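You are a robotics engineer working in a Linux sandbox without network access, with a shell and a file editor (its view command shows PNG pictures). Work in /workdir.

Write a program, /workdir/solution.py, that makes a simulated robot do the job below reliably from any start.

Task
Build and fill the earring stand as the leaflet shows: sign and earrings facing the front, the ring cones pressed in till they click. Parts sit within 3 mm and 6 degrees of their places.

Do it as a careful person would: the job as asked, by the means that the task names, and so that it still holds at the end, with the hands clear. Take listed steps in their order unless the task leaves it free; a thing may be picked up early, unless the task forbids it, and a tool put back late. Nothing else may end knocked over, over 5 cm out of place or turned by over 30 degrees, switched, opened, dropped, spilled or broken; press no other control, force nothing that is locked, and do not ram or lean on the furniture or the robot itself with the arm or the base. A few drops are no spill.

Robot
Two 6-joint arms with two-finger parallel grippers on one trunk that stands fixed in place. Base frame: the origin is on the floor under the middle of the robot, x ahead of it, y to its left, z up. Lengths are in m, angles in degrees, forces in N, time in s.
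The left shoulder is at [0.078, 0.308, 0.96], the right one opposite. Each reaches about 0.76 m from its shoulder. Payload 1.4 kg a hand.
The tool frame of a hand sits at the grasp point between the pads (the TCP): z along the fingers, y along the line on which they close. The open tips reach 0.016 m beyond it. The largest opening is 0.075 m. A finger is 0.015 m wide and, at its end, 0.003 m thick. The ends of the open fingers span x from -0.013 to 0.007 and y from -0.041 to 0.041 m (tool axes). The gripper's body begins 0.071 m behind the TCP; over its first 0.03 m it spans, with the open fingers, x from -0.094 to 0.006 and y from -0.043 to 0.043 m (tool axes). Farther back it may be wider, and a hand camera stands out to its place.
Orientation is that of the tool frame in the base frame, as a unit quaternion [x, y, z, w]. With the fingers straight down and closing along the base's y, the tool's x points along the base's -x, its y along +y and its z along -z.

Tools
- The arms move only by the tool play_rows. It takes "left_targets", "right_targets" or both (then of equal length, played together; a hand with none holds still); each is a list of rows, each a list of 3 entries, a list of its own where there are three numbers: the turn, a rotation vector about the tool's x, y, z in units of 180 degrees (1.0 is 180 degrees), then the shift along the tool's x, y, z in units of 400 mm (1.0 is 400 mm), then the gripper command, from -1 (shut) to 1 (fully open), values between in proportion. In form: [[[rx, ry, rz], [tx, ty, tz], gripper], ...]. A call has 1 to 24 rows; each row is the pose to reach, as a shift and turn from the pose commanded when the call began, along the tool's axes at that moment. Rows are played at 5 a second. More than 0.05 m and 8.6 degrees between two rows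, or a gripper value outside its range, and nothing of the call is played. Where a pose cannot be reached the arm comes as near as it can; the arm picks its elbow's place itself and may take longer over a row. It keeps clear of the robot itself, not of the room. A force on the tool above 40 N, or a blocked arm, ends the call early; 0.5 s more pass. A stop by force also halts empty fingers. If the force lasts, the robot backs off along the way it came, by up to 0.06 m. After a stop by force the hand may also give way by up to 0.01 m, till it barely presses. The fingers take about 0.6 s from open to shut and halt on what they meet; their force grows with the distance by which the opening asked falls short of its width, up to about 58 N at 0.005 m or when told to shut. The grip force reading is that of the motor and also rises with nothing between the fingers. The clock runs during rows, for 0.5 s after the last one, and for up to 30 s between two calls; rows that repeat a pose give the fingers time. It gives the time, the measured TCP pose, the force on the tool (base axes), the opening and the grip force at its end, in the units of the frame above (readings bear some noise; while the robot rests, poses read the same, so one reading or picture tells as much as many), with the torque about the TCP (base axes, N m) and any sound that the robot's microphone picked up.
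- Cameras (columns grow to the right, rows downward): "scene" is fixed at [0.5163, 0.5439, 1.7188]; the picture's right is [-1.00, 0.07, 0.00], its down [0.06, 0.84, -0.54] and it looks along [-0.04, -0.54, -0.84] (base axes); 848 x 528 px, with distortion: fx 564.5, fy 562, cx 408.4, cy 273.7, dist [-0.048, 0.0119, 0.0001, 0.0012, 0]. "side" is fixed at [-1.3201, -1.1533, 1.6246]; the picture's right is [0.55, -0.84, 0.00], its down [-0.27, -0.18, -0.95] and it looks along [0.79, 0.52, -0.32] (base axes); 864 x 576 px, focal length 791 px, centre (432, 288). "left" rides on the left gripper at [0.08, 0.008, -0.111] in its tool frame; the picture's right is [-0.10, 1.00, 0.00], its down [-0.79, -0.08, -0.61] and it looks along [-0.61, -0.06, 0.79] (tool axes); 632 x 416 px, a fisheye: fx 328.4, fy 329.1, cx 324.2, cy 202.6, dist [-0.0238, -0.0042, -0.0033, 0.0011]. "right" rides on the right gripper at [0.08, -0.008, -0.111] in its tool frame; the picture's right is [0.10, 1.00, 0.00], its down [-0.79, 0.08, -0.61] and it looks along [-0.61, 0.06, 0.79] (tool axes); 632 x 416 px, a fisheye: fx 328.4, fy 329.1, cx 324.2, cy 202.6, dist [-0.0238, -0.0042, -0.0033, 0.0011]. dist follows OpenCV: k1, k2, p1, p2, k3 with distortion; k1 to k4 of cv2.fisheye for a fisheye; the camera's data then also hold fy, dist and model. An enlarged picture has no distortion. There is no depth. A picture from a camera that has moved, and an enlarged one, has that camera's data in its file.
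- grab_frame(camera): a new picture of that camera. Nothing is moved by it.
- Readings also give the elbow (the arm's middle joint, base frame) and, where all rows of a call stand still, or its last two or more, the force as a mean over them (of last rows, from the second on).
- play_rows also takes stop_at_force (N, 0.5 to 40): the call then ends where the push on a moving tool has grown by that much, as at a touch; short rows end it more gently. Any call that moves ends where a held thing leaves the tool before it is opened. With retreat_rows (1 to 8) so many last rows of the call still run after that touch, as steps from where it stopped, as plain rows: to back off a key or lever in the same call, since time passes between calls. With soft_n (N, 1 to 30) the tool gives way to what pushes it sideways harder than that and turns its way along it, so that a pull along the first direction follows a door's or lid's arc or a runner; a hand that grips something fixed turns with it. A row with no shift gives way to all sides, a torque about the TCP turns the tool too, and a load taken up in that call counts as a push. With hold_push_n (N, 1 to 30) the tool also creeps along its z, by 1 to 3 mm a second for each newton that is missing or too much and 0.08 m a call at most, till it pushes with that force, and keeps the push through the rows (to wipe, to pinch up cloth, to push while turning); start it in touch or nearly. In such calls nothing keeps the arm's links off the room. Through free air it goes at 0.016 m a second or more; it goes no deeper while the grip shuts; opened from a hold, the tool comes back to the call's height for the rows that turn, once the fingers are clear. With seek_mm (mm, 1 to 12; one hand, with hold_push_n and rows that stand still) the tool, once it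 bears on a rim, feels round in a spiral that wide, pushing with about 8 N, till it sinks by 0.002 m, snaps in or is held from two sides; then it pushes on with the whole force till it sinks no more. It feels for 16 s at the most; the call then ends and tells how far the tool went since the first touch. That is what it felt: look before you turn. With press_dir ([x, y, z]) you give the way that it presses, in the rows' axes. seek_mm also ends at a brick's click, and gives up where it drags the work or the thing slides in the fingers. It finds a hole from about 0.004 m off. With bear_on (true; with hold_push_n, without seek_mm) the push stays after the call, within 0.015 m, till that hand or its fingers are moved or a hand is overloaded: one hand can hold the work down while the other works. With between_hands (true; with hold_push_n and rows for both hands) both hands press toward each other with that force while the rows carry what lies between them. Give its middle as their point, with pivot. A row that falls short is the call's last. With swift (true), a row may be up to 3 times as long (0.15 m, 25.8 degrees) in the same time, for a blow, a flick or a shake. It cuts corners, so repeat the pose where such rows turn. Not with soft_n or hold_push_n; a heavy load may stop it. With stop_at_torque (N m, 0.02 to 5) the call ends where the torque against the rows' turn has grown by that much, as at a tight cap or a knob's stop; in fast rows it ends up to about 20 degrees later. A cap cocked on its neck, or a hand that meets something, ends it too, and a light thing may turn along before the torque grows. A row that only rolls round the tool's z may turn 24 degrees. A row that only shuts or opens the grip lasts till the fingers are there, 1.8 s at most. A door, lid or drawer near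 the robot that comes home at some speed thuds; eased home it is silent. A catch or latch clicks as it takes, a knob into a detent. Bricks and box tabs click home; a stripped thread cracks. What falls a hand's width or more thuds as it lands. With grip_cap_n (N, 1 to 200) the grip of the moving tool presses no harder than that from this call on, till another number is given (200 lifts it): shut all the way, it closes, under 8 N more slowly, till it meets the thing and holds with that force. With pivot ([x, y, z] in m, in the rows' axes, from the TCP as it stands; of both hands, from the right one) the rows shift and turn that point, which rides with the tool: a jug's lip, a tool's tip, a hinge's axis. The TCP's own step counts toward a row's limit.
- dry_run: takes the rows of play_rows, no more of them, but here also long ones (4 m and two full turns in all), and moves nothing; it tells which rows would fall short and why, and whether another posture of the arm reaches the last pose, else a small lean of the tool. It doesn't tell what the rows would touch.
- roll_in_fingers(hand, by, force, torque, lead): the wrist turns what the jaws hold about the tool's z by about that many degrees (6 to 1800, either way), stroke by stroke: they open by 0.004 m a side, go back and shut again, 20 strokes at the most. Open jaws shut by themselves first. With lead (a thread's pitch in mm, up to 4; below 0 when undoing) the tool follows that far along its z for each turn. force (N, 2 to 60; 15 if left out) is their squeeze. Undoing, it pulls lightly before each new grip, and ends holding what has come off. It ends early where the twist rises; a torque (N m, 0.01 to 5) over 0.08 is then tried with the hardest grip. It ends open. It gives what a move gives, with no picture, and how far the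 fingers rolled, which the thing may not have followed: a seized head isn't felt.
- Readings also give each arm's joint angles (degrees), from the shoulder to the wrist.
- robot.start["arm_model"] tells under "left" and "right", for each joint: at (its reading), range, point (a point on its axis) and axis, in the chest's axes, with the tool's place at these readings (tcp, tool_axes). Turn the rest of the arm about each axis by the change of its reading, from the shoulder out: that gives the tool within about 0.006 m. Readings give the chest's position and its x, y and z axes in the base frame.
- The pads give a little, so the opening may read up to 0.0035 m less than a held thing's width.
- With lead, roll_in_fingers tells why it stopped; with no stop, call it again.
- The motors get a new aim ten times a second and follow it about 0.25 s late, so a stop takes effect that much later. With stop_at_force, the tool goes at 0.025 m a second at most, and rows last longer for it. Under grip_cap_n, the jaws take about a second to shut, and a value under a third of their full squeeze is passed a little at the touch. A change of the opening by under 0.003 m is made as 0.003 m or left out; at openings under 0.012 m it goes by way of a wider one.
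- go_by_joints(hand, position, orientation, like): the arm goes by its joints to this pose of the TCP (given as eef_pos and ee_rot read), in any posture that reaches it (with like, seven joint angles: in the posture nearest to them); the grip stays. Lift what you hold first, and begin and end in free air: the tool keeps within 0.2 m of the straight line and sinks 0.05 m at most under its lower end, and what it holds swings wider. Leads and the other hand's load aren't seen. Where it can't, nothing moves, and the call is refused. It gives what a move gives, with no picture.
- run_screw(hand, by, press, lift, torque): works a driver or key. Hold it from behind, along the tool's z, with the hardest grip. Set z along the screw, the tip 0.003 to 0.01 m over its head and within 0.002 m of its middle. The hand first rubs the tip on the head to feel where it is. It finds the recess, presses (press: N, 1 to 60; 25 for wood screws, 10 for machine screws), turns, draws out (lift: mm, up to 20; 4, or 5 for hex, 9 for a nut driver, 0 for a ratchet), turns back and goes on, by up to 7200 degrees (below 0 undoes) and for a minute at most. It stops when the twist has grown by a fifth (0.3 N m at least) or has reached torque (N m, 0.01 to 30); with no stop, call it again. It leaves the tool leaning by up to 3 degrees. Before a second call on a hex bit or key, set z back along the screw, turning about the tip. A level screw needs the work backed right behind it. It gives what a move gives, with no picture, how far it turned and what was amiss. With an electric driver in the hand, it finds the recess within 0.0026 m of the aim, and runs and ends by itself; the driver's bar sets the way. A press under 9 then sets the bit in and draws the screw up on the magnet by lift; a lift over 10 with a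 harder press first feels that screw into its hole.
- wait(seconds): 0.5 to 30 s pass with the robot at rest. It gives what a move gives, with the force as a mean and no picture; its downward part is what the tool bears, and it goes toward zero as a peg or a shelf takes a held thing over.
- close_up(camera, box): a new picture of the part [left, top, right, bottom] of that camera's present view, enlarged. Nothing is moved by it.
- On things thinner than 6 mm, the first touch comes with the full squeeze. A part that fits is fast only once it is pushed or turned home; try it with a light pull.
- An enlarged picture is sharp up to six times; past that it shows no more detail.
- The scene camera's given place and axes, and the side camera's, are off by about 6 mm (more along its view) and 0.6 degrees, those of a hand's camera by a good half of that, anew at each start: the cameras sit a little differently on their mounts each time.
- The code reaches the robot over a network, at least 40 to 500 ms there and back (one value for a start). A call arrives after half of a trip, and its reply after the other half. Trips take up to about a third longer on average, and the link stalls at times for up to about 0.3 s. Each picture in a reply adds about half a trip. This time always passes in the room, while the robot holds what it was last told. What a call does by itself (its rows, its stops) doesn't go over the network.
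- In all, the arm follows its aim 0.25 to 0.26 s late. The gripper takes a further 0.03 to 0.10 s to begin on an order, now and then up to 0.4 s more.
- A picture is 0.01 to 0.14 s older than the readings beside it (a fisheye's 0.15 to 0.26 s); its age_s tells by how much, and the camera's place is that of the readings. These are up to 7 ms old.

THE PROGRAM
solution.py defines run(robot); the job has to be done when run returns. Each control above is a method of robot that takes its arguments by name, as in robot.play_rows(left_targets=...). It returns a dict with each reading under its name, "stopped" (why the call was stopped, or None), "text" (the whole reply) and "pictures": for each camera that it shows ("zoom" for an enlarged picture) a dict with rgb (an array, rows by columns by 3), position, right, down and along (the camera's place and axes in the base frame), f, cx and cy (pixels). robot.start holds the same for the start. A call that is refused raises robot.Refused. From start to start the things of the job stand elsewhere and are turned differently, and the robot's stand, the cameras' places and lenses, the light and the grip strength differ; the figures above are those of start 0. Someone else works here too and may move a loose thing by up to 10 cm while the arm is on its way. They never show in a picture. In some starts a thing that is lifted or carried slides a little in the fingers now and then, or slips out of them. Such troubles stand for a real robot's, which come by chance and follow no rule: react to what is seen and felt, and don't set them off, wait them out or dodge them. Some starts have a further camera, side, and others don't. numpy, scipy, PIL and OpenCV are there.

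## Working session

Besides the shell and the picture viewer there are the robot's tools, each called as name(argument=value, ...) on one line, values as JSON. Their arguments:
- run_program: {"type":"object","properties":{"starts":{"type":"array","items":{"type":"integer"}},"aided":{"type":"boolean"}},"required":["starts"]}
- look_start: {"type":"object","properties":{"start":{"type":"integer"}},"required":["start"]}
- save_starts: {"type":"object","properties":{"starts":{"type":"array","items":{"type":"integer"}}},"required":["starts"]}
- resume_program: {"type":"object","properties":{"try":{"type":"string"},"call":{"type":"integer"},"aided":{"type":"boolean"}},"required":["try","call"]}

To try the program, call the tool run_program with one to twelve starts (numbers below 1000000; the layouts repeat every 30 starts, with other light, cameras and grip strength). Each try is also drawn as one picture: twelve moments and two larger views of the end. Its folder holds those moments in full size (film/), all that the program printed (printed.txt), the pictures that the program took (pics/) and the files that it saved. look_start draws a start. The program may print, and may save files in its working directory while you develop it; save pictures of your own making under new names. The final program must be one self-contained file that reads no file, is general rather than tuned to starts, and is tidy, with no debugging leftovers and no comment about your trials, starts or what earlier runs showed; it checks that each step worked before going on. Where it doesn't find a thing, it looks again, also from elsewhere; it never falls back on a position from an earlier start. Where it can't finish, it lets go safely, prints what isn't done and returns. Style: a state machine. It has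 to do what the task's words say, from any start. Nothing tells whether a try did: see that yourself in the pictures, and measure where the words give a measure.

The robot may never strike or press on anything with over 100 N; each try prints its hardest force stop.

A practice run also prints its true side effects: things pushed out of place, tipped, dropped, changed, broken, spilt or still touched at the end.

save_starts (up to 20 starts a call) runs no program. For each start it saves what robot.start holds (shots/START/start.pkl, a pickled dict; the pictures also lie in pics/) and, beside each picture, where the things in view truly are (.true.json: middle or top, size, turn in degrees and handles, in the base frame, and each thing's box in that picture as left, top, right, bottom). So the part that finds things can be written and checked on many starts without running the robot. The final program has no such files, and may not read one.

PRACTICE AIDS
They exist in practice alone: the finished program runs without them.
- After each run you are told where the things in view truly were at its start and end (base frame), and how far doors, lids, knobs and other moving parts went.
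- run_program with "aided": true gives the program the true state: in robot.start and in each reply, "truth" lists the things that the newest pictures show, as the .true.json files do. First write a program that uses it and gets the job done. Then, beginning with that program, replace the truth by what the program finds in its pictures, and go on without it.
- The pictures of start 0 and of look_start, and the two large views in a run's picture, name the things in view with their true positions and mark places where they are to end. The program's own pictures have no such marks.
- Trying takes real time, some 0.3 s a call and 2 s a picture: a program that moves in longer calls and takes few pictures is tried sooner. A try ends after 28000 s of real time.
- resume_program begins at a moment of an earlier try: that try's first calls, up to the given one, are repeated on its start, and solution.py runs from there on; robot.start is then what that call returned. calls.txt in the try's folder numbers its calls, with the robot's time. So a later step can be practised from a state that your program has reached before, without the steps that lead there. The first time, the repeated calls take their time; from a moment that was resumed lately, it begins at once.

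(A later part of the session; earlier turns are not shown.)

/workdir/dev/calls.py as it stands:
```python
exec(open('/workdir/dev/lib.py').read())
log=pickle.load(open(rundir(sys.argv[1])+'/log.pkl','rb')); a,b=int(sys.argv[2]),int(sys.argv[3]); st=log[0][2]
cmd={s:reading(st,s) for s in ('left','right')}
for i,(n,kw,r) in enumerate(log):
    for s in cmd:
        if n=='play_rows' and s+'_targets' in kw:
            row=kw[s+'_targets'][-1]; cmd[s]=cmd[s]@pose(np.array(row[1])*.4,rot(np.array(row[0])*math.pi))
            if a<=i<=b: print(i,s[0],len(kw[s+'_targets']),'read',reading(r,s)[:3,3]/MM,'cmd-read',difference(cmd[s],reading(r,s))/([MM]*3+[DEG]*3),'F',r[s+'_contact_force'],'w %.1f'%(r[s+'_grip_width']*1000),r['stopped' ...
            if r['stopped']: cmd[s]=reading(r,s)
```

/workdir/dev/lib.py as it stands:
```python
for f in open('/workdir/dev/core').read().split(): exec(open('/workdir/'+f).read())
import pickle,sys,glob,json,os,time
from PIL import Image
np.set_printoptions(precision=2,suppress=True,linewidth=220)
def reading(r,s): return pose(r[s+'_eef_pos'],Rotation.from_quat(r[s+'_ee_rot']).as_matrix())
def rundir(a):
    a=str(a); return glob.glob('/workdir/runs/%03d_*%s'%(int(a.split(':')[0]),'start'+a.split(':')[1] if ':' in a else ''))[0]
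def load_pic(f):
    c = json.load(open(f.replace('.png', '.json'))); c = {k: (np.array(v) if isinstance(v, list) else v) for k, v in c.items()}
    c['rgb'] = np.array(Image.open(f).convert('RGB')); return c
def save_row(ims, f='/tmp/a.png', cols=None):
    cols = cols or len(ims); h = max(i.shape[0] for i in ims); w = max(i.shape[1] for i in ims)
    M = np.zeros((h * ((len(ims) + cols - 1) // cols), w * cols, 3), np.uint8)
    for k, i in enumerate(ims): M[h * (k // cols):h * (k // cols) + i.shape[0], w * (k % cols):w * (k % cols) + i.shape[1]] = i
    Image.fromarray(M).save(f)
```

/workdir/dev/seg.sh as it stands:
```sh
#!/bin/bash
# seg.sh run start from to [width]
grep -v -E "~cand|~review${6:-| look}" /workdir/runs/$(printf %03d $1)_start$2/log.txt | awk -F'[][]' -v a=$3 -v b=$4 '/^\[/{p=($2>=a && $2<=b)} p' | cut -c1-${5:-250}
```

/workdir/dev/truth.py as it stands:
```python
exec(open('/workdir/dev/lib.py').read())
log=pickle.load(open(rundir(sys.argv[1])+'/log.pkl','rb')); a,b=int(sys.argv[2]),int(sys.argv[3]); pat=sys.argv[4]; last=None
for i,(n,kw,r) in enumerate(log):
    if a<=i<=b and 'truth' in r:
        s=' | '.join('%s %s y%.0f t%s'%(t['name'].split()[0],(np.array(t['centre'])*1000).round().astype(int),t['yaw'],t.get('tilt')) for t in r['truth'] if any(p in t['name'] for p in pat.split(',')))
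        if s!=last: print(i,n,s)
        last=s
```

```bash
cd /workdir; dev/seg.sh 26 75 121 262 300 ""| head -70; python3 dev/truth.py 26:75 121 262 cheek | cut -c1-200; grep -E "look0(2[5-9]|3[0-9])" runs/026_start75/log.txt | cut -c1-220
```

```text
[121]    sits right cheek [ 0.2 -0.1 -0.1] [ 0.  -0.1  0.1]
[121]    ===== fit_in cheek left [ 0.67  0.   -0.74] [378.5 115.2 770.6] [64.  0. 36.]
[128]    hover [1.5 0.5 1.5] [ 0.4 -0.4  0.3]
[130]    grip 5.5 [0.5 0.2 0.4] [-0.2 -0.4 -0.2]
[139]    hover [-0.7 -1.9 -0.1] [-0.3  0.3 -0.2]
[142]    hover [-1.3  2.6 -1.9] [0.2 0.6 0.2]
[145]    hover [-0.7  0.4 -0.9] [ 0.2  0.5 -0.1]
[160]    [ 0.3 -5.1 17.7] [ 0.4 -2.7 17.7] [-3.2  2.7 13.8] [-3.1  3.2 12.8] [-4.6  2.6  8.2] [-0.8  0.1  8.5] [1.4 0.6 8.7] [4.2 0.8 8.4] [3.9 0.4 6.3] [ 3.2 -0.2  5.5]
      pressed [ 3.  -0.2  3.7] [-0.1 -1.   0.2]
[160]    FAILED [0. 0. 0.] [0. 0. 0.]
[167]    hover [-2.  -1.8 -1.1] [-0.1  0.4 -0.3]
[170]    hover [-0.4  1.  -0.6] [-0.   0.6  0. ]
[185]    [-5.9  0.1  8.7] [-6.4 -2.4  8.4] [-6.5 -3.7  8.1] [-6.4 -4.6  8.1] [-4.3 -2.7  7.8] [-2.6 -0.3  7.9] [2.  0.3 7.7] [2.5 0.3 7.9] [2.2 0.1 5.8] [ 1.5 -0.2  5.1]
      pressed [ 2.4 -0.8  5.1] [ 0.2 -0.1  0.5]
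[185]    FAILED [0. 0. 0.] [0. 0. 0.]
[192]    hover [-0.6  1.1 -1.3] [0.1 0.3 0.3]
[207]    [-7.7 -0.4  7.6] [-6.3  0.9  7.6] [-5.8  1.6  7.6] [-5.2  2.7  7.3] [-4.7  2.3  7.6] [-3.4  0.4  7.8] [1.4 0.6 8.6] [2.9 0.4 8.1] [2.4 0.3 5.3] [2.2 0.2 4.7]
      pressed [ 2.6 -0.   4.7] [ 0.4 -0.1  0.1]
[207]    FAILED [0. 0. 0.] [0. 0. 0.]
[214]    hover [-0.1  0.3  0. ] [ 0.2  0.6 -0.3]
[229]    [-6.1 -1.4  8.2] [-6.4 -2.5  7.8] [-6.4 -3.9  7.9] [-6.3 -4.7  7.8] [-3.5 -2.5  7.4] [-1.8 -0.4  7.6] [1.5 0.1 8. ] [3.5 0.2 7.9] [ 2.9 -0.3  5.5] [ 2.3 -0.6  4.9]
      pressed [ 3.3 -0.4  4.2] [-0.5 -0.6  0.4]
[229]    FAILED [0. 0. 0.] [0. 0. 0.]
[236]    hover [-1.4  0.5 -1.3] [-0.   0.7  0.2]
[239]    hover [-1.  -0.1 -0.2] [-0.1  0.6 -0.3]
[254]    [-0.1 -4.2 15.4] [ 0.3 -2.1 15.2] [-5.6  2.  10.3] [-6.4  2.5  7.7] [-4.9  1.7  7.2] [-2.5  0.1  7.4] [0.7 0.1 7.6] [4.  0.5 7.4] [ 2.8 -0.8  4.9] [ 2.5 -0.6  4.1]
      pressed [ 2.9 -0.1  3.3] [-0.3 -0.5  0.2]
[259]    sits left cheek [ 0.2 -0.1  0. ] [0.1 0.  0.1]
[259]    ===== fit_in rail left [ 0.   -0.5  -0.87] [469.5  14.7 837.9] [ 0.  0. 21.]
121 close_up stepped [442 -72 847] y-91 t0 | stepped [538 295 843] y-90 t0
130 play_rows stepped [442 -72 847] y-91 t0 | stepped [538 295 844] y-90 t0
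131 play_rows stepped [442 -72 847] y-91 t0 | stepped [534 296 866] y-90 t1
134 play_rows stepped [442 -72 847] y-91 t0 | stepped [452 130 903] y-91 t11
137 play_rows stepped [442 -72 847] y-91 t0 | stepped [451 128 865] y-92 t11
140 play_rows stepped [442 -72 847] y-91 t0 | stepped [451 132 863] y-91 t10
143 play_rows stepped [442 -72 847] y-91 t0 | stepped [451 130 865] y-92 t10
146 play_rows stepped [442 -72 847] y-91 t0 | stepped [454 129 864] y-92 t9
149 play_rows stepped [442 -72 847] y-91 t0 | stepped [451 133 861] y-91 t10
150 play_rows stepped [442 -72 847] y-91 t0 | stepped [451 133 860] y-91 t10
151 play_rows stepped [442 -72 847] y-91 t0 | stepped [449 125 856] y-91 t7
152 play_rows stepped [442 -72 847] y-91 t0 | stepped [453 124 856] y-91 t7
153 play_rows stepped [442 -72 847] y-91 t0 | stepped [454 124 855] y-92 t7
154 play_rows stepped [442 -72 847] y-91 t0 | stepped [456 124 855] y-92 t7
155 play_rows stepped [442 -72 847] y-91 t0 | stepped [451 124 851] y-91 t3
156 play_rows stepped [442 -72 847] y-91 t0 | stepped [450 124 850] y-91 t2
157 play_rows stepped [442 -72 847] y-91 t0 | stepped [450 123 850] y-91 t2
158 play_rows stepped [442 -72 847] y-91 t0 | stepped [450 124 850] y-92 t2
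161 play_rows stepped [442 -72 847] y-91 t0 | stepped [446 125 863] y-92 t4
162 play_rows stepped [442 -72 847] y-91 t0 | stepped [449 119 903] y-92 t10
165 play_rows stepped [442 -72 847] y-91 t0 | stepped [450 116 865] y-92 t9
168 play_rows stepped [442 -72 847] y-91 t0 | stepped [452 118 865] y-92 t9
171 play_rows stepped [442 -72 847] y-91 t0 | stepped [455 117 863] y-92 t8
172 play_rows stepped [442 -72 847] y-91 t0 | stepped [450 116 856] y-92 t8
173 play_rows stepped [442 -72 847] y-91 t0 | stepped [450 116 856] y-92 t9
174 play_rows stepped [442 -72 847] y-91 t0 | stepped [451 115 856] y-92 t9
176 play_rows stepped [442 -72 847] y-91 t0 | stepped [452 121 856] y-92 t7
177 play_rows stepped [442 -72 847] y-91 t0 | stepped [453 122 856] y-92 t7
178 play_rows stepped [442 -72 847] y-91 t0 | stepped [457 123 855] y-91 t7
180 play_rows stepped [442 -72 847] y-91 t0 | stepped [451 123 851] y-91 t3
181 play_rows stepped [442 -72 847] y-91 t0 | stepped [451 123 850] y-91 t2
182 play_rows stepped [442 -72 847] y-91 t0 | stepped [450 123 850] y-91 t2
183 play_rows stepped [442 -72 847] y-91 t0 | stepped [451 123 850] y-91 t2
186 play_rows stepped [442 -72 847] y-91 t0 | stepped [447 125 863] y-91 t4
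187 play_rows stepped [442 -72 847] y-91 t0 | stepped [449 130 903] y-92 t9
190 play_rows stepped [442 -72 847] y-91 t0 | stepped [451 130 865] y-91 t9
193 play_rows stepped [442 -72 847] y-91 t0 | stepped [453 132 860] y-91 t8
194 play_rows stepped [442 -72 847] y-91 t0 | stepped [449 132 856] y-91 t9
195 play_rows stepped [442 -72 847] y-91 t0 | stepped [450 132 856] y-91 t9
196 play_rows stepped [442 -72 847] y-91 t0 | stepped [450 133 855] y-91 t9
197 play_rows stepped [442 -72 847] y-91 t0 | stepped [451 133 855] y-91 t9
198 play_rows stepped [442 -72 847] y-91 t0 | stepped [451 125 856] y-91 t7
199 play_rows stepped [442 -72 847] y-91 t0 | stepped [452 124 856] y-92 t7
200 play_rows stepped [442 -72 847] y-91 t0 | stepped [456 124 856] y-92 t7
201 play_rows stepped [442 -72 847] y-91 t0 | stepped [457 124 855] y-92 t7
202 play_rows stepped [442 -72 847] y-91 t0 | stepped [451 124 851] y-92 t3
203 play_rows stepped [442 -72 847] y-91 t0 | stepped [451 124 850] y-92 t2
204 play_rows stepped [442 -72 847] y-91 t0 | stepped [450 123 850] y-92 t2
205 play_rows stepped [442 -72 847] y-92 t0 | stepped [450 123 850] y-92 t2
208 play_rows stepped [442 -72 847] y-92 t0 | stepped [447 125 864] y-92 t3
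209 play_rows stepped [442 -72 847] y-92 t0 | stepped [450 121 903] y-92 t9
212 play_rows stepped [442 -72 847] y-92 t0 | stepped [451 117 867] y-92 t9
215 play_rows stepped [442 -72 847] y-92 t0 | stepped [454 116 862] y-92 t8
216 play_rows stepped [442 -72 847] y-92 t0 | stepped [450 116 856] y-92 t8
218 play_rows stepped [442 -72 847] y-92 t0 | stepped [450 115 856] y-92 t8
219 play_rows stepped [442 -72 847] y-92 t0 | stepped [450 115 856] y-92 t9
220 play_rows stepped [442 -72 847] y-92 t0 | stepped [452 122 856] y-92 t7
221 play_rows stepped [442 -72 847] y-92 t0 | stepped [453 123 856] y-92 t7
222 play_rows stepped [442 -72 847] y-92 t0 | stepped [456 124 855] y-92 t7
223 play_rows stepped [442 -72 847] y-92 t0 | stepped [457 124 855] y-91 t7
224 play_rows stepped [442 -72 847] y-92 t0 | stepped [452 124 851] y-91 t3
225 play_rows stepped [442 -72 847] y-92 t0 | stepped [451 124 851] y-91 t3
226 play_rows stepped [442 -72 847] y-92 t0 | stepped [451 124 850] y-91 t2
230 play_rows stepped [442 -72 847] y-91 t0 | stepped [446 126 864] y-92 t4
231 play_rows stepped [442 -72 847] y-91 t0 | stepped [448 131 903] y-92 t9
234 play_rows stepped [442 -72 847] y-91 t0 | stepped [450 130 866] y-91 t9
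236 close_up stepped [442 -72 847] y-91 t0 | stepped [450 130 865] y-91 t9
237 play_rows stepped [442 -72 847] y-91 t0 | stepped [450 130 867] y-92 t9
240 play_rows stepped [442 -72 847] y-91 t0 | stepped [453 129 863] y-91 t8
241 play_rows stepped [442 -72 847] y-91 t0 | stepped [453 130 863] y-91 t8
243 play_rows stepped [442 -72 847] y-91 t0 | stepped [449 133 859] y-91 t8
244 play_rows stepped [442 -72 847] y-91 t0 | stepped [448 133 856] y-91 t9
245 play_rows stepped [442 -72 847] y-91 t0 | stepped [450 125 856] y-91 t7
246 play_rows stepped [442 -72 847] y-91 t0 | stepped [452 124 856] y-92 t7
247 play_rows stepped [442 -72 847] y-91 t0 | stepped [455 124 856] y-92 t7
248 play_rows stepped [442 -72 847] y-91 t0 | stepped [457 124 855] y-91 t6
249 play_rows stepped [442 -72 847] y-91 t0 | stepped [451 125 851] y-92 t3
250 play_rows stepped [442 -72 847] y-91 t0 | stepped [451 124 850] y-91 t2
251 play_rows stepped [442 -72 847] y-91 t0 | stepped [450 124 850] y-91 t2
252 play_rows stepped [442 -72 847] y-91 t0 | stepped [450 124 849] y-91 t2
254 close_up stepped [442 -72 847] y-91 t0 | stepped [450 124 849] y-92 t2
255 play_rows stepped [442 -72 847] y-91 t0 | stepped [450 124 850] y-92 t2
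256 play_rows stepped [442 -72 847] y-91 t0 | stepped [447 124 847] y-91 t0
[98]      look025 l 0.75/1088 cam 0.2 0.1 cheek 0.77/290 moved 0.0 0.0 base 0.90/210 moved 0.1 0.1 0.2s
[101]      look026 l 0.75/1093 cam 0.4 0.2 cheek 0.76/290 moved 0.0 0.0 base 0.91/213 moved 0.2 0.1 0.2s
[116]      look027 l 0.73/969 cam 1.6 0.2 cheek 0.79/207 moved 0.3 0.2 base 0.82/207 moved 0.3 0.1 0.2s
[121]      look028 l 0.73/1193 cam 1.4 0.2 base 0.79/536 moved 0.1 0.1 cheek 0.76/341 moved 0.2 0.1 0.2s
[125]      look029 l 0.67/722 cam 1.3 0.5 cheek 0.69/329 moved 0.6 0.5 0.6s
[128]      look030 l 0.68/791 cam 0.5 0.1 cheek 0.70/332 moved 0.4 0.2 0.5s
[133]      look031 l 0.70/761 cam 0.5 0.1 cheek 0.72/289 moved 1.6 0.5 0.5s
[136]      look032 l 0.72/988 cam 1.1 0.4 cheek 0.69/290 moved 0.9 0.6 base 0.80/304 moved 0.3 0.2 cheek 0.70/115 moved 0.2 0.2 0.6s
[139]      look033 l 0.71/930 cam 2.1 0.1 cheek 0.69/291 moved 0.3 0.3 base 0.80/316 moved 0.0 0.2 cheek 0.73/112 moved 0.2 0.3 0.5s
[142]      look034 l 0.71/907 cam 0.4 0.1 cheek 0.71/292 moved 0.3 0.3 base 0.78/305 moved 0.1 0.0 cheek 0.70/109 moved 0.1 0.1 0.5s
[145]      look035 l 0.72/911 cam 0.4 0.2 cheek 0.71/293 moved 0.3 0.3 base 0.80/313 moved 0.2 0.1 cheek 0.71/112 moved 0.1 0.1 0.5s
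[160]      look036 l 0.72/822 cam 0.3 0.4 cheek 0.73/245 moved 0.3 0.2 base 0.76/283 moved 0.2 0.2 cheek 0.73/89 moved 0.3 0.3 0.5s
[164]      look037 l 0.73/930 cam 0.8 0.4 cheek 0.73/292 moved 0.5 0.4 base 0.79/255 moved 0.2 0.2 cheek 0.72/114 moved 0.2 0.4 0.5s
[167]      look038 l 0.73/869 cam 1.0 0.1 cheek 0.76/297 moved 0.6 0.4 base 0.80/260 moved 0.5 0.1 cheek 0.73/104 moved 0.2 0.2 0.2s
[170]      look039 l 0.73/867 cam 0.3 0.1 cheek 0.76/296 moved 0.4 0.3 base 0.80/253 moved 0.2 0.0 cheek 0.71/99 moved 0.1 0.0 0.5s
```

```bash
cd /workdir; dev/seg.sh 26 63 237 345 420 | head -40; python3 dev/truth.py 26:63 262 340 rail | cut -c1-200 | sed 's/play_rows//' | awk 'NR%2==0' | head -40
```

```text
[237]    sits middle rail [-0.2  0.6 -0.1] [0.  0.  0.2]
[237]    ===== fit_in rail right [ 0.    0.34 -0.94] [391.3  34.3 781.7] [ 0.  0. 21.]
[243]       ~nearby 95 rail 95.35 [ 406. -270.  761.] [ 0. -1. 17.] 
[246]    hover [1.4 1.4 3.4] [-0.4 -0.1  0.2]
[248]    grip 15.2 [-1.2 -1.1 -1.1] [ 0.1  0.2 -0.2]
[254]    TROUBLE the rail has slid in the fingers [0. 0. 0.] [0. 0. 0.]
[260]    hover [ 1.9 -1.6  0.9] [-0.3  0.2  0.1]
[263]    hover [ 0.6  0.  -0.3] [ 0.2  0.3 -0.3]
[279]    [ 3.9 -3.3 12.2] [ 2.3 -2.3 12.4] [ 0.9 -2.4 12. ] [-4.  -2.3 11.8] [-3.1 -4.6  6.1] [-2.6 -3.9  6. ] [-2.1 -0.7  6.4] [-2.8  4.8  5.5] [-3.2  4.8  1.7] [-2.9  2.9  1.1] [-1.2  0.3  0.9]
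      pressed [-0.4  2.5  2.2] [ 0.6 -0.3  0. ]
[288]    [-0.5  0.   1.4] [-0.3 -1.9  0.9] [-1.2 -3.9  1. ] [-0.3 -1.7  1.4] [-0.9  0.7  1.3]
      pressed [-0.1  2.2  1.8] [ 1.5 -0.6  0.2]
[297]    [-1.9  3.7  1.3] [-1.6  5.   1.5] [-1.5  6.4  1.9] [-1.6  5.1  1.5] [0.2 2.3 1.2]
      pressed [0.2 2.8 1.5] [ 1.1 -0.7  0.1]
[306]    [-0.   0.3  0.8] [-0.4 -2.1  0.5] [-1.1 -3.7  0.4] [ 0.1 -1.3  0.8] [-0.9  1.2  0.7]
      pressed [0.1 2.  1.2] [ 1.1 -0.1  0.1]
[306]    FAILED [0. 0. 0.] [0. 0. 0.]
[313]    hover [-2.1 -0.8 -2.3] [-0.1 -0.2  0.4]
[316]    hover [ 0.7 -0.8 -1.1] [-0.1 -0.1 -0. ]
[330]    [1.7 1.3 6.6] [0.  2.7 6.6] [-0.7  3.2  6.4] [-4.8  2.8  1.5] [-4.   2.6  0.9] [-1.2 -0.1  0.8] [-1.1 -1.3  0.6] [-1.1 -0.8  0.5] [-1.3  0.7  0.6]
      pressed [-0.8  1.8  1.7] [0.4 0.9 0.1]
[335]    sits bottom rail [-0.6 -0.2 -0.1] [-0.1 -0.3  0.1]
[335]    ===== fit_in sign left [ 0.   -0.83 -0.56] [498.3  36.9 905.9] [ 0.  0. 36.]
[343]    hover [ 1.3 -1.6  2. ] [-0.9 -0.2 -0.3]
[345]    grip 4.2 [-2.6  0.1 -1.6] [ 0.2 -0.1 -0.3]
263 close_up slotted [429  30 822] y-88 t0 | slotted [467  31 850] y-88 t0 | slotted [395  23 807] y91 t4
265  slotted [430  30 822] y-88 t0 | slotted [467  32 850] y-88 t0 | slotted [396  24 805] y92 t4
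267  slotted [430  29 822] y-88 t0 | slotted [467  30 850] y-88 t0 | slotted [396  23 805] y92 t5
269  slotted [429  29 822] y-88 t0 | slotted [467  30 850] y-88 t0 | slotted [391  22 799] y92 t0
272  slotted [429  33 822] y-88 t0 | slotted [467  36 850] y-88 t0 | slotted [391  30 798] y92 t0
274  slotted [430  30 822] y-88 t0 | slotted [467  31 850] y-88 t0 | slotted [391  28 794] y92 t0
280  slotted [430  29 822] y-88 t0 | slotted [467  30 850] y-88 t0 | slotted [391  28 794] y92 t0
282  slotted [430  26 822] y-88 t0 | slotted [468  26 850] y-88 t0 | slotted [391  26 794] y92 t0
284  slotted [430  29 822] y-88 t0 | slotted [467  30 850] y-88 t0 | slotted [392  27 794] y92 t1
286  slotted [430  29 822] y-88 t0 | slotted [468  30 850] y-88 t0 | slotted [392  27 794] y92 t0
290  slotted [430  30 822] y-88 t0 | slotted [468  32 850] y-88 t0 | slotted [392  29 794] y92 t1
292  slotted [430  30 822] y-88 t0 | slotted [468  32 850] y-88 t0 | slotted [392  29 794] y92 t1
298  slotted [430  29 822] y-88 t0 | slotted [468  30 850] y-88 t0 | slotted [392  28 794] y92 t0
300  slotted [430  26 822] y-88 t0 | slotted [468  26 850] y-88 t0 | slotted [392  26 794] y92 t0
302  slotted [430  29 822] y-88 t0 | slotted [468  30 850] y-88 t0 | slotted [392  27 794] y92 t0
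304  slotted [430  29 822] y-88 t0 | slotted [468  30 850] y-88 t0 | slotted [392  27 794] y92 t0
308  slotted [430  29 822] y-88 t0 | slotted [468  30 850] y-88 t0 | slotted [394  26 842] y92 t3
314  slotted [430  29 822] y-88 t0 | slotted [468  30 850] y-88 t0 | slotted [395  29 808] y92 t4
318  slotted [430  29 822] y-88 t0 | slotted [468  30 850] y-88 t0 | slotted [394  27 800] y92 t3
322  slotted [429  29 822] y-88 t0 | slotted [467  30 850] y-88 t0 | slotted [391  27 794] y92 t1
326  slotted [429  29 822] y-88 t0 | slotted [467  30 850] y-88 t0 | slotted [391  27 794] y92 t1
332  slotted [430  29 822] y-88 t0 | slotted [467  30 850] y-88 t0 | slotted [391  27 794] y92 t0
```

```bash
cd /workdir; dev/seg.sh 26 70 215 320 420 | head -40; python3 dev/truth.py 26:70 245 315 rail | cut -c1-200 | sed 's/play_rows//' | awk 'NR%2==0' | head -40
```

```text
[215]    sits top rail [0.1 1.3 0.4] [-0.1 -0.3 -0. ]
[215]    ===== fit_in rail right [ 0.    0.34 -0.94] [428.4  84.8 810.3] [  0. -40.  21.]
[220]       ~nearby 93 rail 93.09 [ 442. -185.  763.] [-0. -0. -4.] 
[223]    hover [0.1 2.4 3.8] [-0.1  0.1  0.1]
[226]    hover [-0.  -0.9 -0.6] [ 0.2  0.4 -0.3]
[228]    grip 15.4 [ 1.  -1.2 -1.6] [ 0.2 -0.2 -0.1]
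[238]    hover [ 1.  -2.  -0.4] [-0.2  0.2 -0. ]
[241]    hover [-0.9  0.7 -0.9] [ 0.1 -0.2  0.1]
[257]    [ 1.8 -6.4  9.4] [ 0.2 -4.8  9.4] [-2.  -4.9  9. ] [-3.3 -5.3  8.6] [-1.  -7.1  7.3] [-0.6 -5.1  7.8] [-1.9 -0.3  8.3] [-2.1  2.3  8.1] [-2.5  6.5  4.6] [-0.8  5.   3.8] [ 0.4 -0.9  2.9]
      pressed [0.9 0.9 4.6] [-1.  -1.1  0.4]
[266]    [ 1.7 -5.2  3.4] [ 2.  -6.9  4.2] [ 1.4 -8.7  4.4] [ 2.  -6.4  5. ] [ 0.6 -3.6  4.3]
      pressed [ 0.9 -3.   5.5] [-0.4 -0.8  0.4]
[275]    [-0.7  0.7  4.7] [-1.2  3.2  3.8] [-1.8  7.7  4.6] [-0.   5.7  4.1] [ 1.3 -0.   3.4]
      pressed [0.7 0.5 4.7] [-1.1 -1.4  0.5]
[284]    [ 1.5 -4.8  3.6] [ 1.7 -6.6  4.3] [ 1.3 -8.8  4.3] [ 1.9 -6.2  4.9] [ 0.4 -3.7  4.6]
      pressed [ 0.8 -2.2  5.6] [-0.5 -0.8  0.4]
[284]    FAILED [0. 0. 0.] [0. 0. 0.]
[291]    hover [ 0.2 -1.5  1.1] [ 0.  0. -0.]
[294]    hover [-1.  -0.9 -1.1] [0.  0.1 0.1]
[309]    [3.3 2.1 9.7] [0.9 3.1 9.4] [-0.1  3.4  9.7] [-4.3  2.6  4.1] [-2.5  2.9  3.4] [-0.  -1.6  3.2] [ 0.4 -4.7  2.5] [-0.4 -8.  -2.2] [ 0.  -5.6 -1.3] [-1.2 -2.7 -1.4]
      pressed [-0.3 -2.2  0.2] [-0.1  0.6 -0.1]
[314]    sits middle rail [-0.5  0.4  0.2] [-0.2 -0.1 -0.1]
[314]    ===== plan rail left [ 0.98 -0.17 -0.  ] [380.   0. 939.] [-12. -70.  11.]
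[319]       ~nearby 43 rail 52.62 [299. 360. 747.] [-127.    1.  126.] 
246  slotted [294 352 748] y-90 t90 | slotted [464  80 850] y92 t0 | slotted [425  73 832] y-88 t4
248  slotted [294 352 748] y-90 t90 | slotted [464  82 850] y92 t0 | slotted [426  75 831] y-88 t1
250  slotted [294 352 748] y-90 t90 | slotted [464  87 850] y91 t0 | slotted [427  80 832] y-88 t1
252  slotted [294 352 748] y-90 t90 | slotted [464  86 850] y91 t0 | slotted [427  84 827] y-88 t1
254  slotted [294 352 748] y-90 t90 | slotted [464  80 850] y91 t0 | slotted [427  80 826] y-88 t1
258  slotted [294 352 748] y-90 t90 | slotted [464  75 850] y91 t0 | slotted [427  75 827] y-88 t1
260  slotted [294 352 748] y-90 t90 | slotted [464  73 850] y92 t0 | slotted [427  74 829] y-88 t1
262  slotted [294 352 748] y-90 t90 | slotted [464  75 850] y92 t0 | slotted [427  75 828] y-88 t0
264  slotted [294 352 748] y-90 t90 | slotted [464  75 850] y92 t0 | slotted [427  75 828] y-88 t1
268  slotted [294 352 748] y-90 t90 | slotted [464  82 850] y92 t0 | slotted [427  80 827] y-88 t1
270  slotted [294 352 748] y-90 t90 | slotted [464  86 850] y92 t0 | slotted [427  84 827] y-88 t1
272  slotted [294 352 748] y-90 t90 | slotted [464  80 850] y92 t0 | slotted [427  79 826] y-88 t1
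276  slotted [294 352 748] y-90 t90 | slotted [464  75 850] y92 t0 | slotted [427  75 827] y-88 t1
278  slotted [294 352 748] y-90 t90 | slotted [464  73 850] y92 t0 | slotted [427  74 829] y-88 t1
280  slotted [294 352 748] y-90 t90 | slotted [464  75 850] y92 t0 | slotted [427  75 828] y-88 t0
282  slotted [294 352 748] y-90 t90 | slotted [464  75 850] y92 t0 | slotted [427  75 828] y-88 t1
286  slotted [294 352 748] y-90 t90 | slotted [464  76 850] y92 t0 | slotted [429  78 872] y-88 t3
292  slotted [294 352 748] y-90 t90 | slotted [464  76 850] y92 t0 | slotted [427  82 837] y-88 t4
296  slotted [294 352 748] y-90 t90 | slotted [464  75 850] y92 t0 | slotted [429  82 833] y-88 t4
299  slotted [294 352 748] y-90 t90 | slotted [464  77 850] y92 t0 | slotted [425  81 827] y-88 t3
301  slotted [294 352 748] y-90 t90 | slotted [464  75 850] y92 t0 | slotted [426  79 827] y-89 t0
303  slotted [294 352 748] y-90 t90 | slotted [464  74 850] y92 t0 | slotted [426  75 822] y-88 t0
307  slotted [294 352 748] y-90 t90 | slotted [464  77 850] y92 t0 | slotted [426  77 822] y-88 t1
312  slotted [294 352 748] y-90 t90 | slotted [464  80 850] y92 t0 | slotted [426  79 822] y-88 t0
```

```bash
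cd /workdir; grep -E "TROUBLE.*(slid|slipped|left the tool)" runs/0{19,20,21,22,23,24,25,26}_*/log.txt | cut -c1-150; for s in 83 85; do echo; grep -n -E "=====.*cone|grip 2" runs/026_start$s/log.txt | tail -3 | cut -c1-170; done; python3 dev/calls.py 26:83 708 713; python3 dev/calls.py 26:85 730 735; ls runs | awk -F_ '{print $1}' | uniq -c | tail -12
```

```text
runs/026_start63/log.txt:[254]    TROUBLE the rail has slid in the fingers [0. 0. 0.] [0. 0. 0.]
runs/026_start63/log.txt:[650]    TROUBLE the card has slid in the fingers [0. 0. 0.] [0. 0. 0.]
runs/026_start67/log.txt:[374]    TROUBLE the card has slid in the fingers [0. 0. 0.] [0. 0. 0.]
runs/026_start67/log.txt:[597]    TROUBLE the card has slid in the fingers [0. 0. 0.] [0. 0. 0.]
runs/026_start67/log.txt:[624]    TROUBLE the card has slid in the fingers [0. 0. 0.] [0. 0. 0.]
runs/026_start75/log.txt:[574]    TROUBLE the card has slid in the fingers [0. 0. 0.] [0. 0. 0.]
runs/026_start83/log.txt:[160]    TROUBLE the cheek has slid in the fingers [0. 0. 0.] [0. 0. 0.]
runs/026_start83/log.txt:[712]    TROUBLE the left arm fell short: stopped in row 8 (left hand): the held thing left the tool; the commanded pose is n
runs/026_start85/log.txt:[734]    TROUBLE the left arm fell short: stopped in row 7 (left hand): the held thing left the tool; the commanded pose is n

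200:[80]    grip 23.2 [ 1.9 -0.5  0.5] [ 0.  -0.2  0.2]
468:[699]    ===== fit_in ring cone left [ 0.35 -0.61 -0.71] [359.7 -67.6 773.1] [ 0.  0. 20.]
472:[711]    grip 24.2 [-1.1  1.2 -2.8] [-0.3 -0.2 -0.1]

202:[81]    grip 23.2 [-0.2  0.3 -1.1] [0.1 0.1 0.1]
569:[714]    ===== fit_in ring cone left [ 0.44  0.37 -0.82] [362.2 -68.2 770.9] [ 0.  0. 20.]
575:[733]    grip 24.5 [-1.1  0.8 -0.9] [-0.   0.   0.2]
710 l 12 read [506.3 300.1 786.9] cmd-read [ 0.5   2.87 -0.55 -0.23 -0.14  0.2 ] F [2.9, 0.9, -1.7] w 36.0  
711 l 4 read [506.9 301.8 786.7] cmd-read [-0.1   1.17 -0.35 -0.23 -0.02  0.05] F [-0.5, -1.0, 0.7] w 24.2  
712 l 8 read [506.6 300.9 810.8] cmd-read [-0.76  3.11  3.36  0.86 -0.11  0.18] F [0.4, 0.1, -1.3] w 0.0 stopped in row 8 (left hand): the held thing left the tool; the commanded pose is now the measured one 
713 l 3 read [506.2 299.8 810.5] cmd-read [ 0.4   1.1   0.3   0.09 -0.05  0.04] F [0.6, 1.2, 0.1] w 0.0  
732 l 11 read [506.2 301.4 794.5] cmd-read [-0.93 -0.31 -2.49  0.14  0.26  0.04] F [0.0, 0.3, 1.6] w 36.0  
733 l 4 read [506.2 301.8 794.3] cmd-read [-0.93 -0.71 -2.29  0.07  0.23 -0.1 ] F [-1.3, -0.2, 0.8] w 24.5  
734 l 8 read [506.9 301.3 814.7] cmd-read [-2.72  0.71  6.17  0.24  0.35  0.1 ] F [1.3, 1.6, -1.3] w 0.0 stopped in row 7 (left hand): the held thing left the tool; the commanded pose is now the measured one 
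735 l 3 read [507.  301.4 814.2] cmd-read [-0.1 -0.1  0.5  0.   0.   0. ] F [-0.2, 0.8, 0.2] w 0.0  
      1 015
      1 016
      1 017
      1 018
      1 019
      2 020
      1 021
      8 022
      2 023
     12 024
      6 025
     12 026
```

```bash
cd /workdir; python3 dev/calls.py 26:63 248 254 | cut -c1-170;  python3 dev/truth.py 26:63 248 254 rail | cut -c1-200| awk -F'|' '{print substr($1,1,4),$NF}'; dev/seg.sh 26 63 640 651 200; python3 dev/calls.py 26:63 642 650 | cut -c1-170; dev/seg.sh 26 75 563 575 200;  python3 dev/calls.py 26:75 568 574 | cut -c1-170; dev/seg.sh 26 83 150 161 200;  python3 dev/calls.py 26:83 154 160 | cut -c1-170; python3 dev/truth.py 26:83 154 160 cheek;  python3 dev/truth.py 26:83 708 714 cone;  python3 dev/truth.py 26:85 730 736 cone
```

```text
248 r 4 read [ 407.6 -272.5  773.1] cmd-read [-0.21 -0.97 -2.03  0.37  0.11 -0.03] F [-1.1, -0.4, 0.5] w 15.2  
249 r 8 read [ 404.4 -275.   796.3] cmd-read [ 1.91  0.54  4.03  0.39 -0.5   0.13] F [-0.1, 0.4, -1.5] w 15.2  
252 r 24 read [398.5  27.9 868.9] cmd-read [ 0.11  0.54 -2.93 -0.31 -0.    0.  ] F [0.5, 0.7, 1.8] w 14.8  
248   slotted [ 406 -276  763] y107 t0
249   slotted [ 403 -278  786] y106 t1
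252   slotted [399  15 839] y92 t5
[645]    hover [-0.1  0.3  0.7] [-0.2 -0.2  0. ]
[647]    grip 43.3 [-0.5 -0.5 -0.9] [ 0.4 -0.   0.2]
[650]    TROUBLE the card has slid in the fingers [0. 0. 0.] [0. 0. 0.]
643 r 19 read [ 579.2 -214.1  845.1] cmd-read [-0.08 -0.71 -4.2  -0.08  0.39  0.08] F [-0.1, -0.5, 0.3] w 53.6  
646 r 9 read [ 579.  -215.1  810.9] cmd-read [ 0.23  0.13 -4.28  0.03  0.36  0.15] F [-2.6, 0.2, 1.6] w 53.6  
647 r 4 read [ 578.7 -214.6  810.3] cmd-read [ 0.53 -0.37 -3.68 -0.24  0.35 -0.09] F [-0.8, 0.6, 1.5] w 43.3  
648 r 8 read [ 576.5 -216.   829.8] cmd-read [ 2.37  0.07  6.19  0.13 -0.87  0.19] F [0.2, 0.4, -0.3] w 43.7  
[566]    hover [ 2.6 -0.2  5.6] [ 0.5 -0.4 -0.1]
[569]    hover [ 0.   0.8 -0.5] [0.1 0.1 0. ]
[571]    grip 43.5 [-0.9 -0.3 -2.7] [-0.3  0.3 -0. ]
[574]    TROUBLE the card has slid in the fingers [0. 0. 0.] [0. 0. 0.]
570 r 9 read [ 526.9 -217.2  801.7] cmd-read [-0.82 -1.3  -3.78 -0.41  0.06  0.11] F [0.7, 0.6, 0.9] w 53.6  
571 r 4 read [ 525.6 -217.9  799.1] cmd-read [ 0.48 -0.6  -1.18 -0.2   0.06  0.19] F [-1.6, 0.2, -0.2] w 43.5  
572 r 8 read [ 522.6 -218.2  821.5] cmd-read [ 2.59 -0.73  4.73 -0.24 -0.65  0.14] F [-1.2, 0.2, -0.8] w 43.5  
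[160]       ~hand  92.85 [79. -0. 74.] [ 0. 11. -0.] 0.53/265 ev 22
[160]    TROUBLE the cheek has slid in the fingers [0. 0. 0.] [0. 0. 0.]
156 l 19 read [438.6 110.8 828.2] cmd-read [-0.44  0.5  -2.18  0.13  0.22 -0.08] F [0.7, 0.4, 1.2] w 5.3  
154 grab_frame stepped [442 -87 847] y-91 t0 | stepped [448 118 904] y-92 t9
156 play_rows stepped [442 -87 847] y-91 t0 | stepped [456 115 866] y-91 t17
708 grab_frame ring [505 300 787] y-90 t0
711 play_rows ring [505 300 788] y-90 t1
712 play_rows ring [492 343 778] y55 t89
730 grab_frame ring [505 300 787] y-90 t0
733 play_rows ring [504 301 788] y-90 t2
734 play_rows ring [498 295 791] y-104 t19
736 play_rows ring [500 295 790] y-107 t17
```

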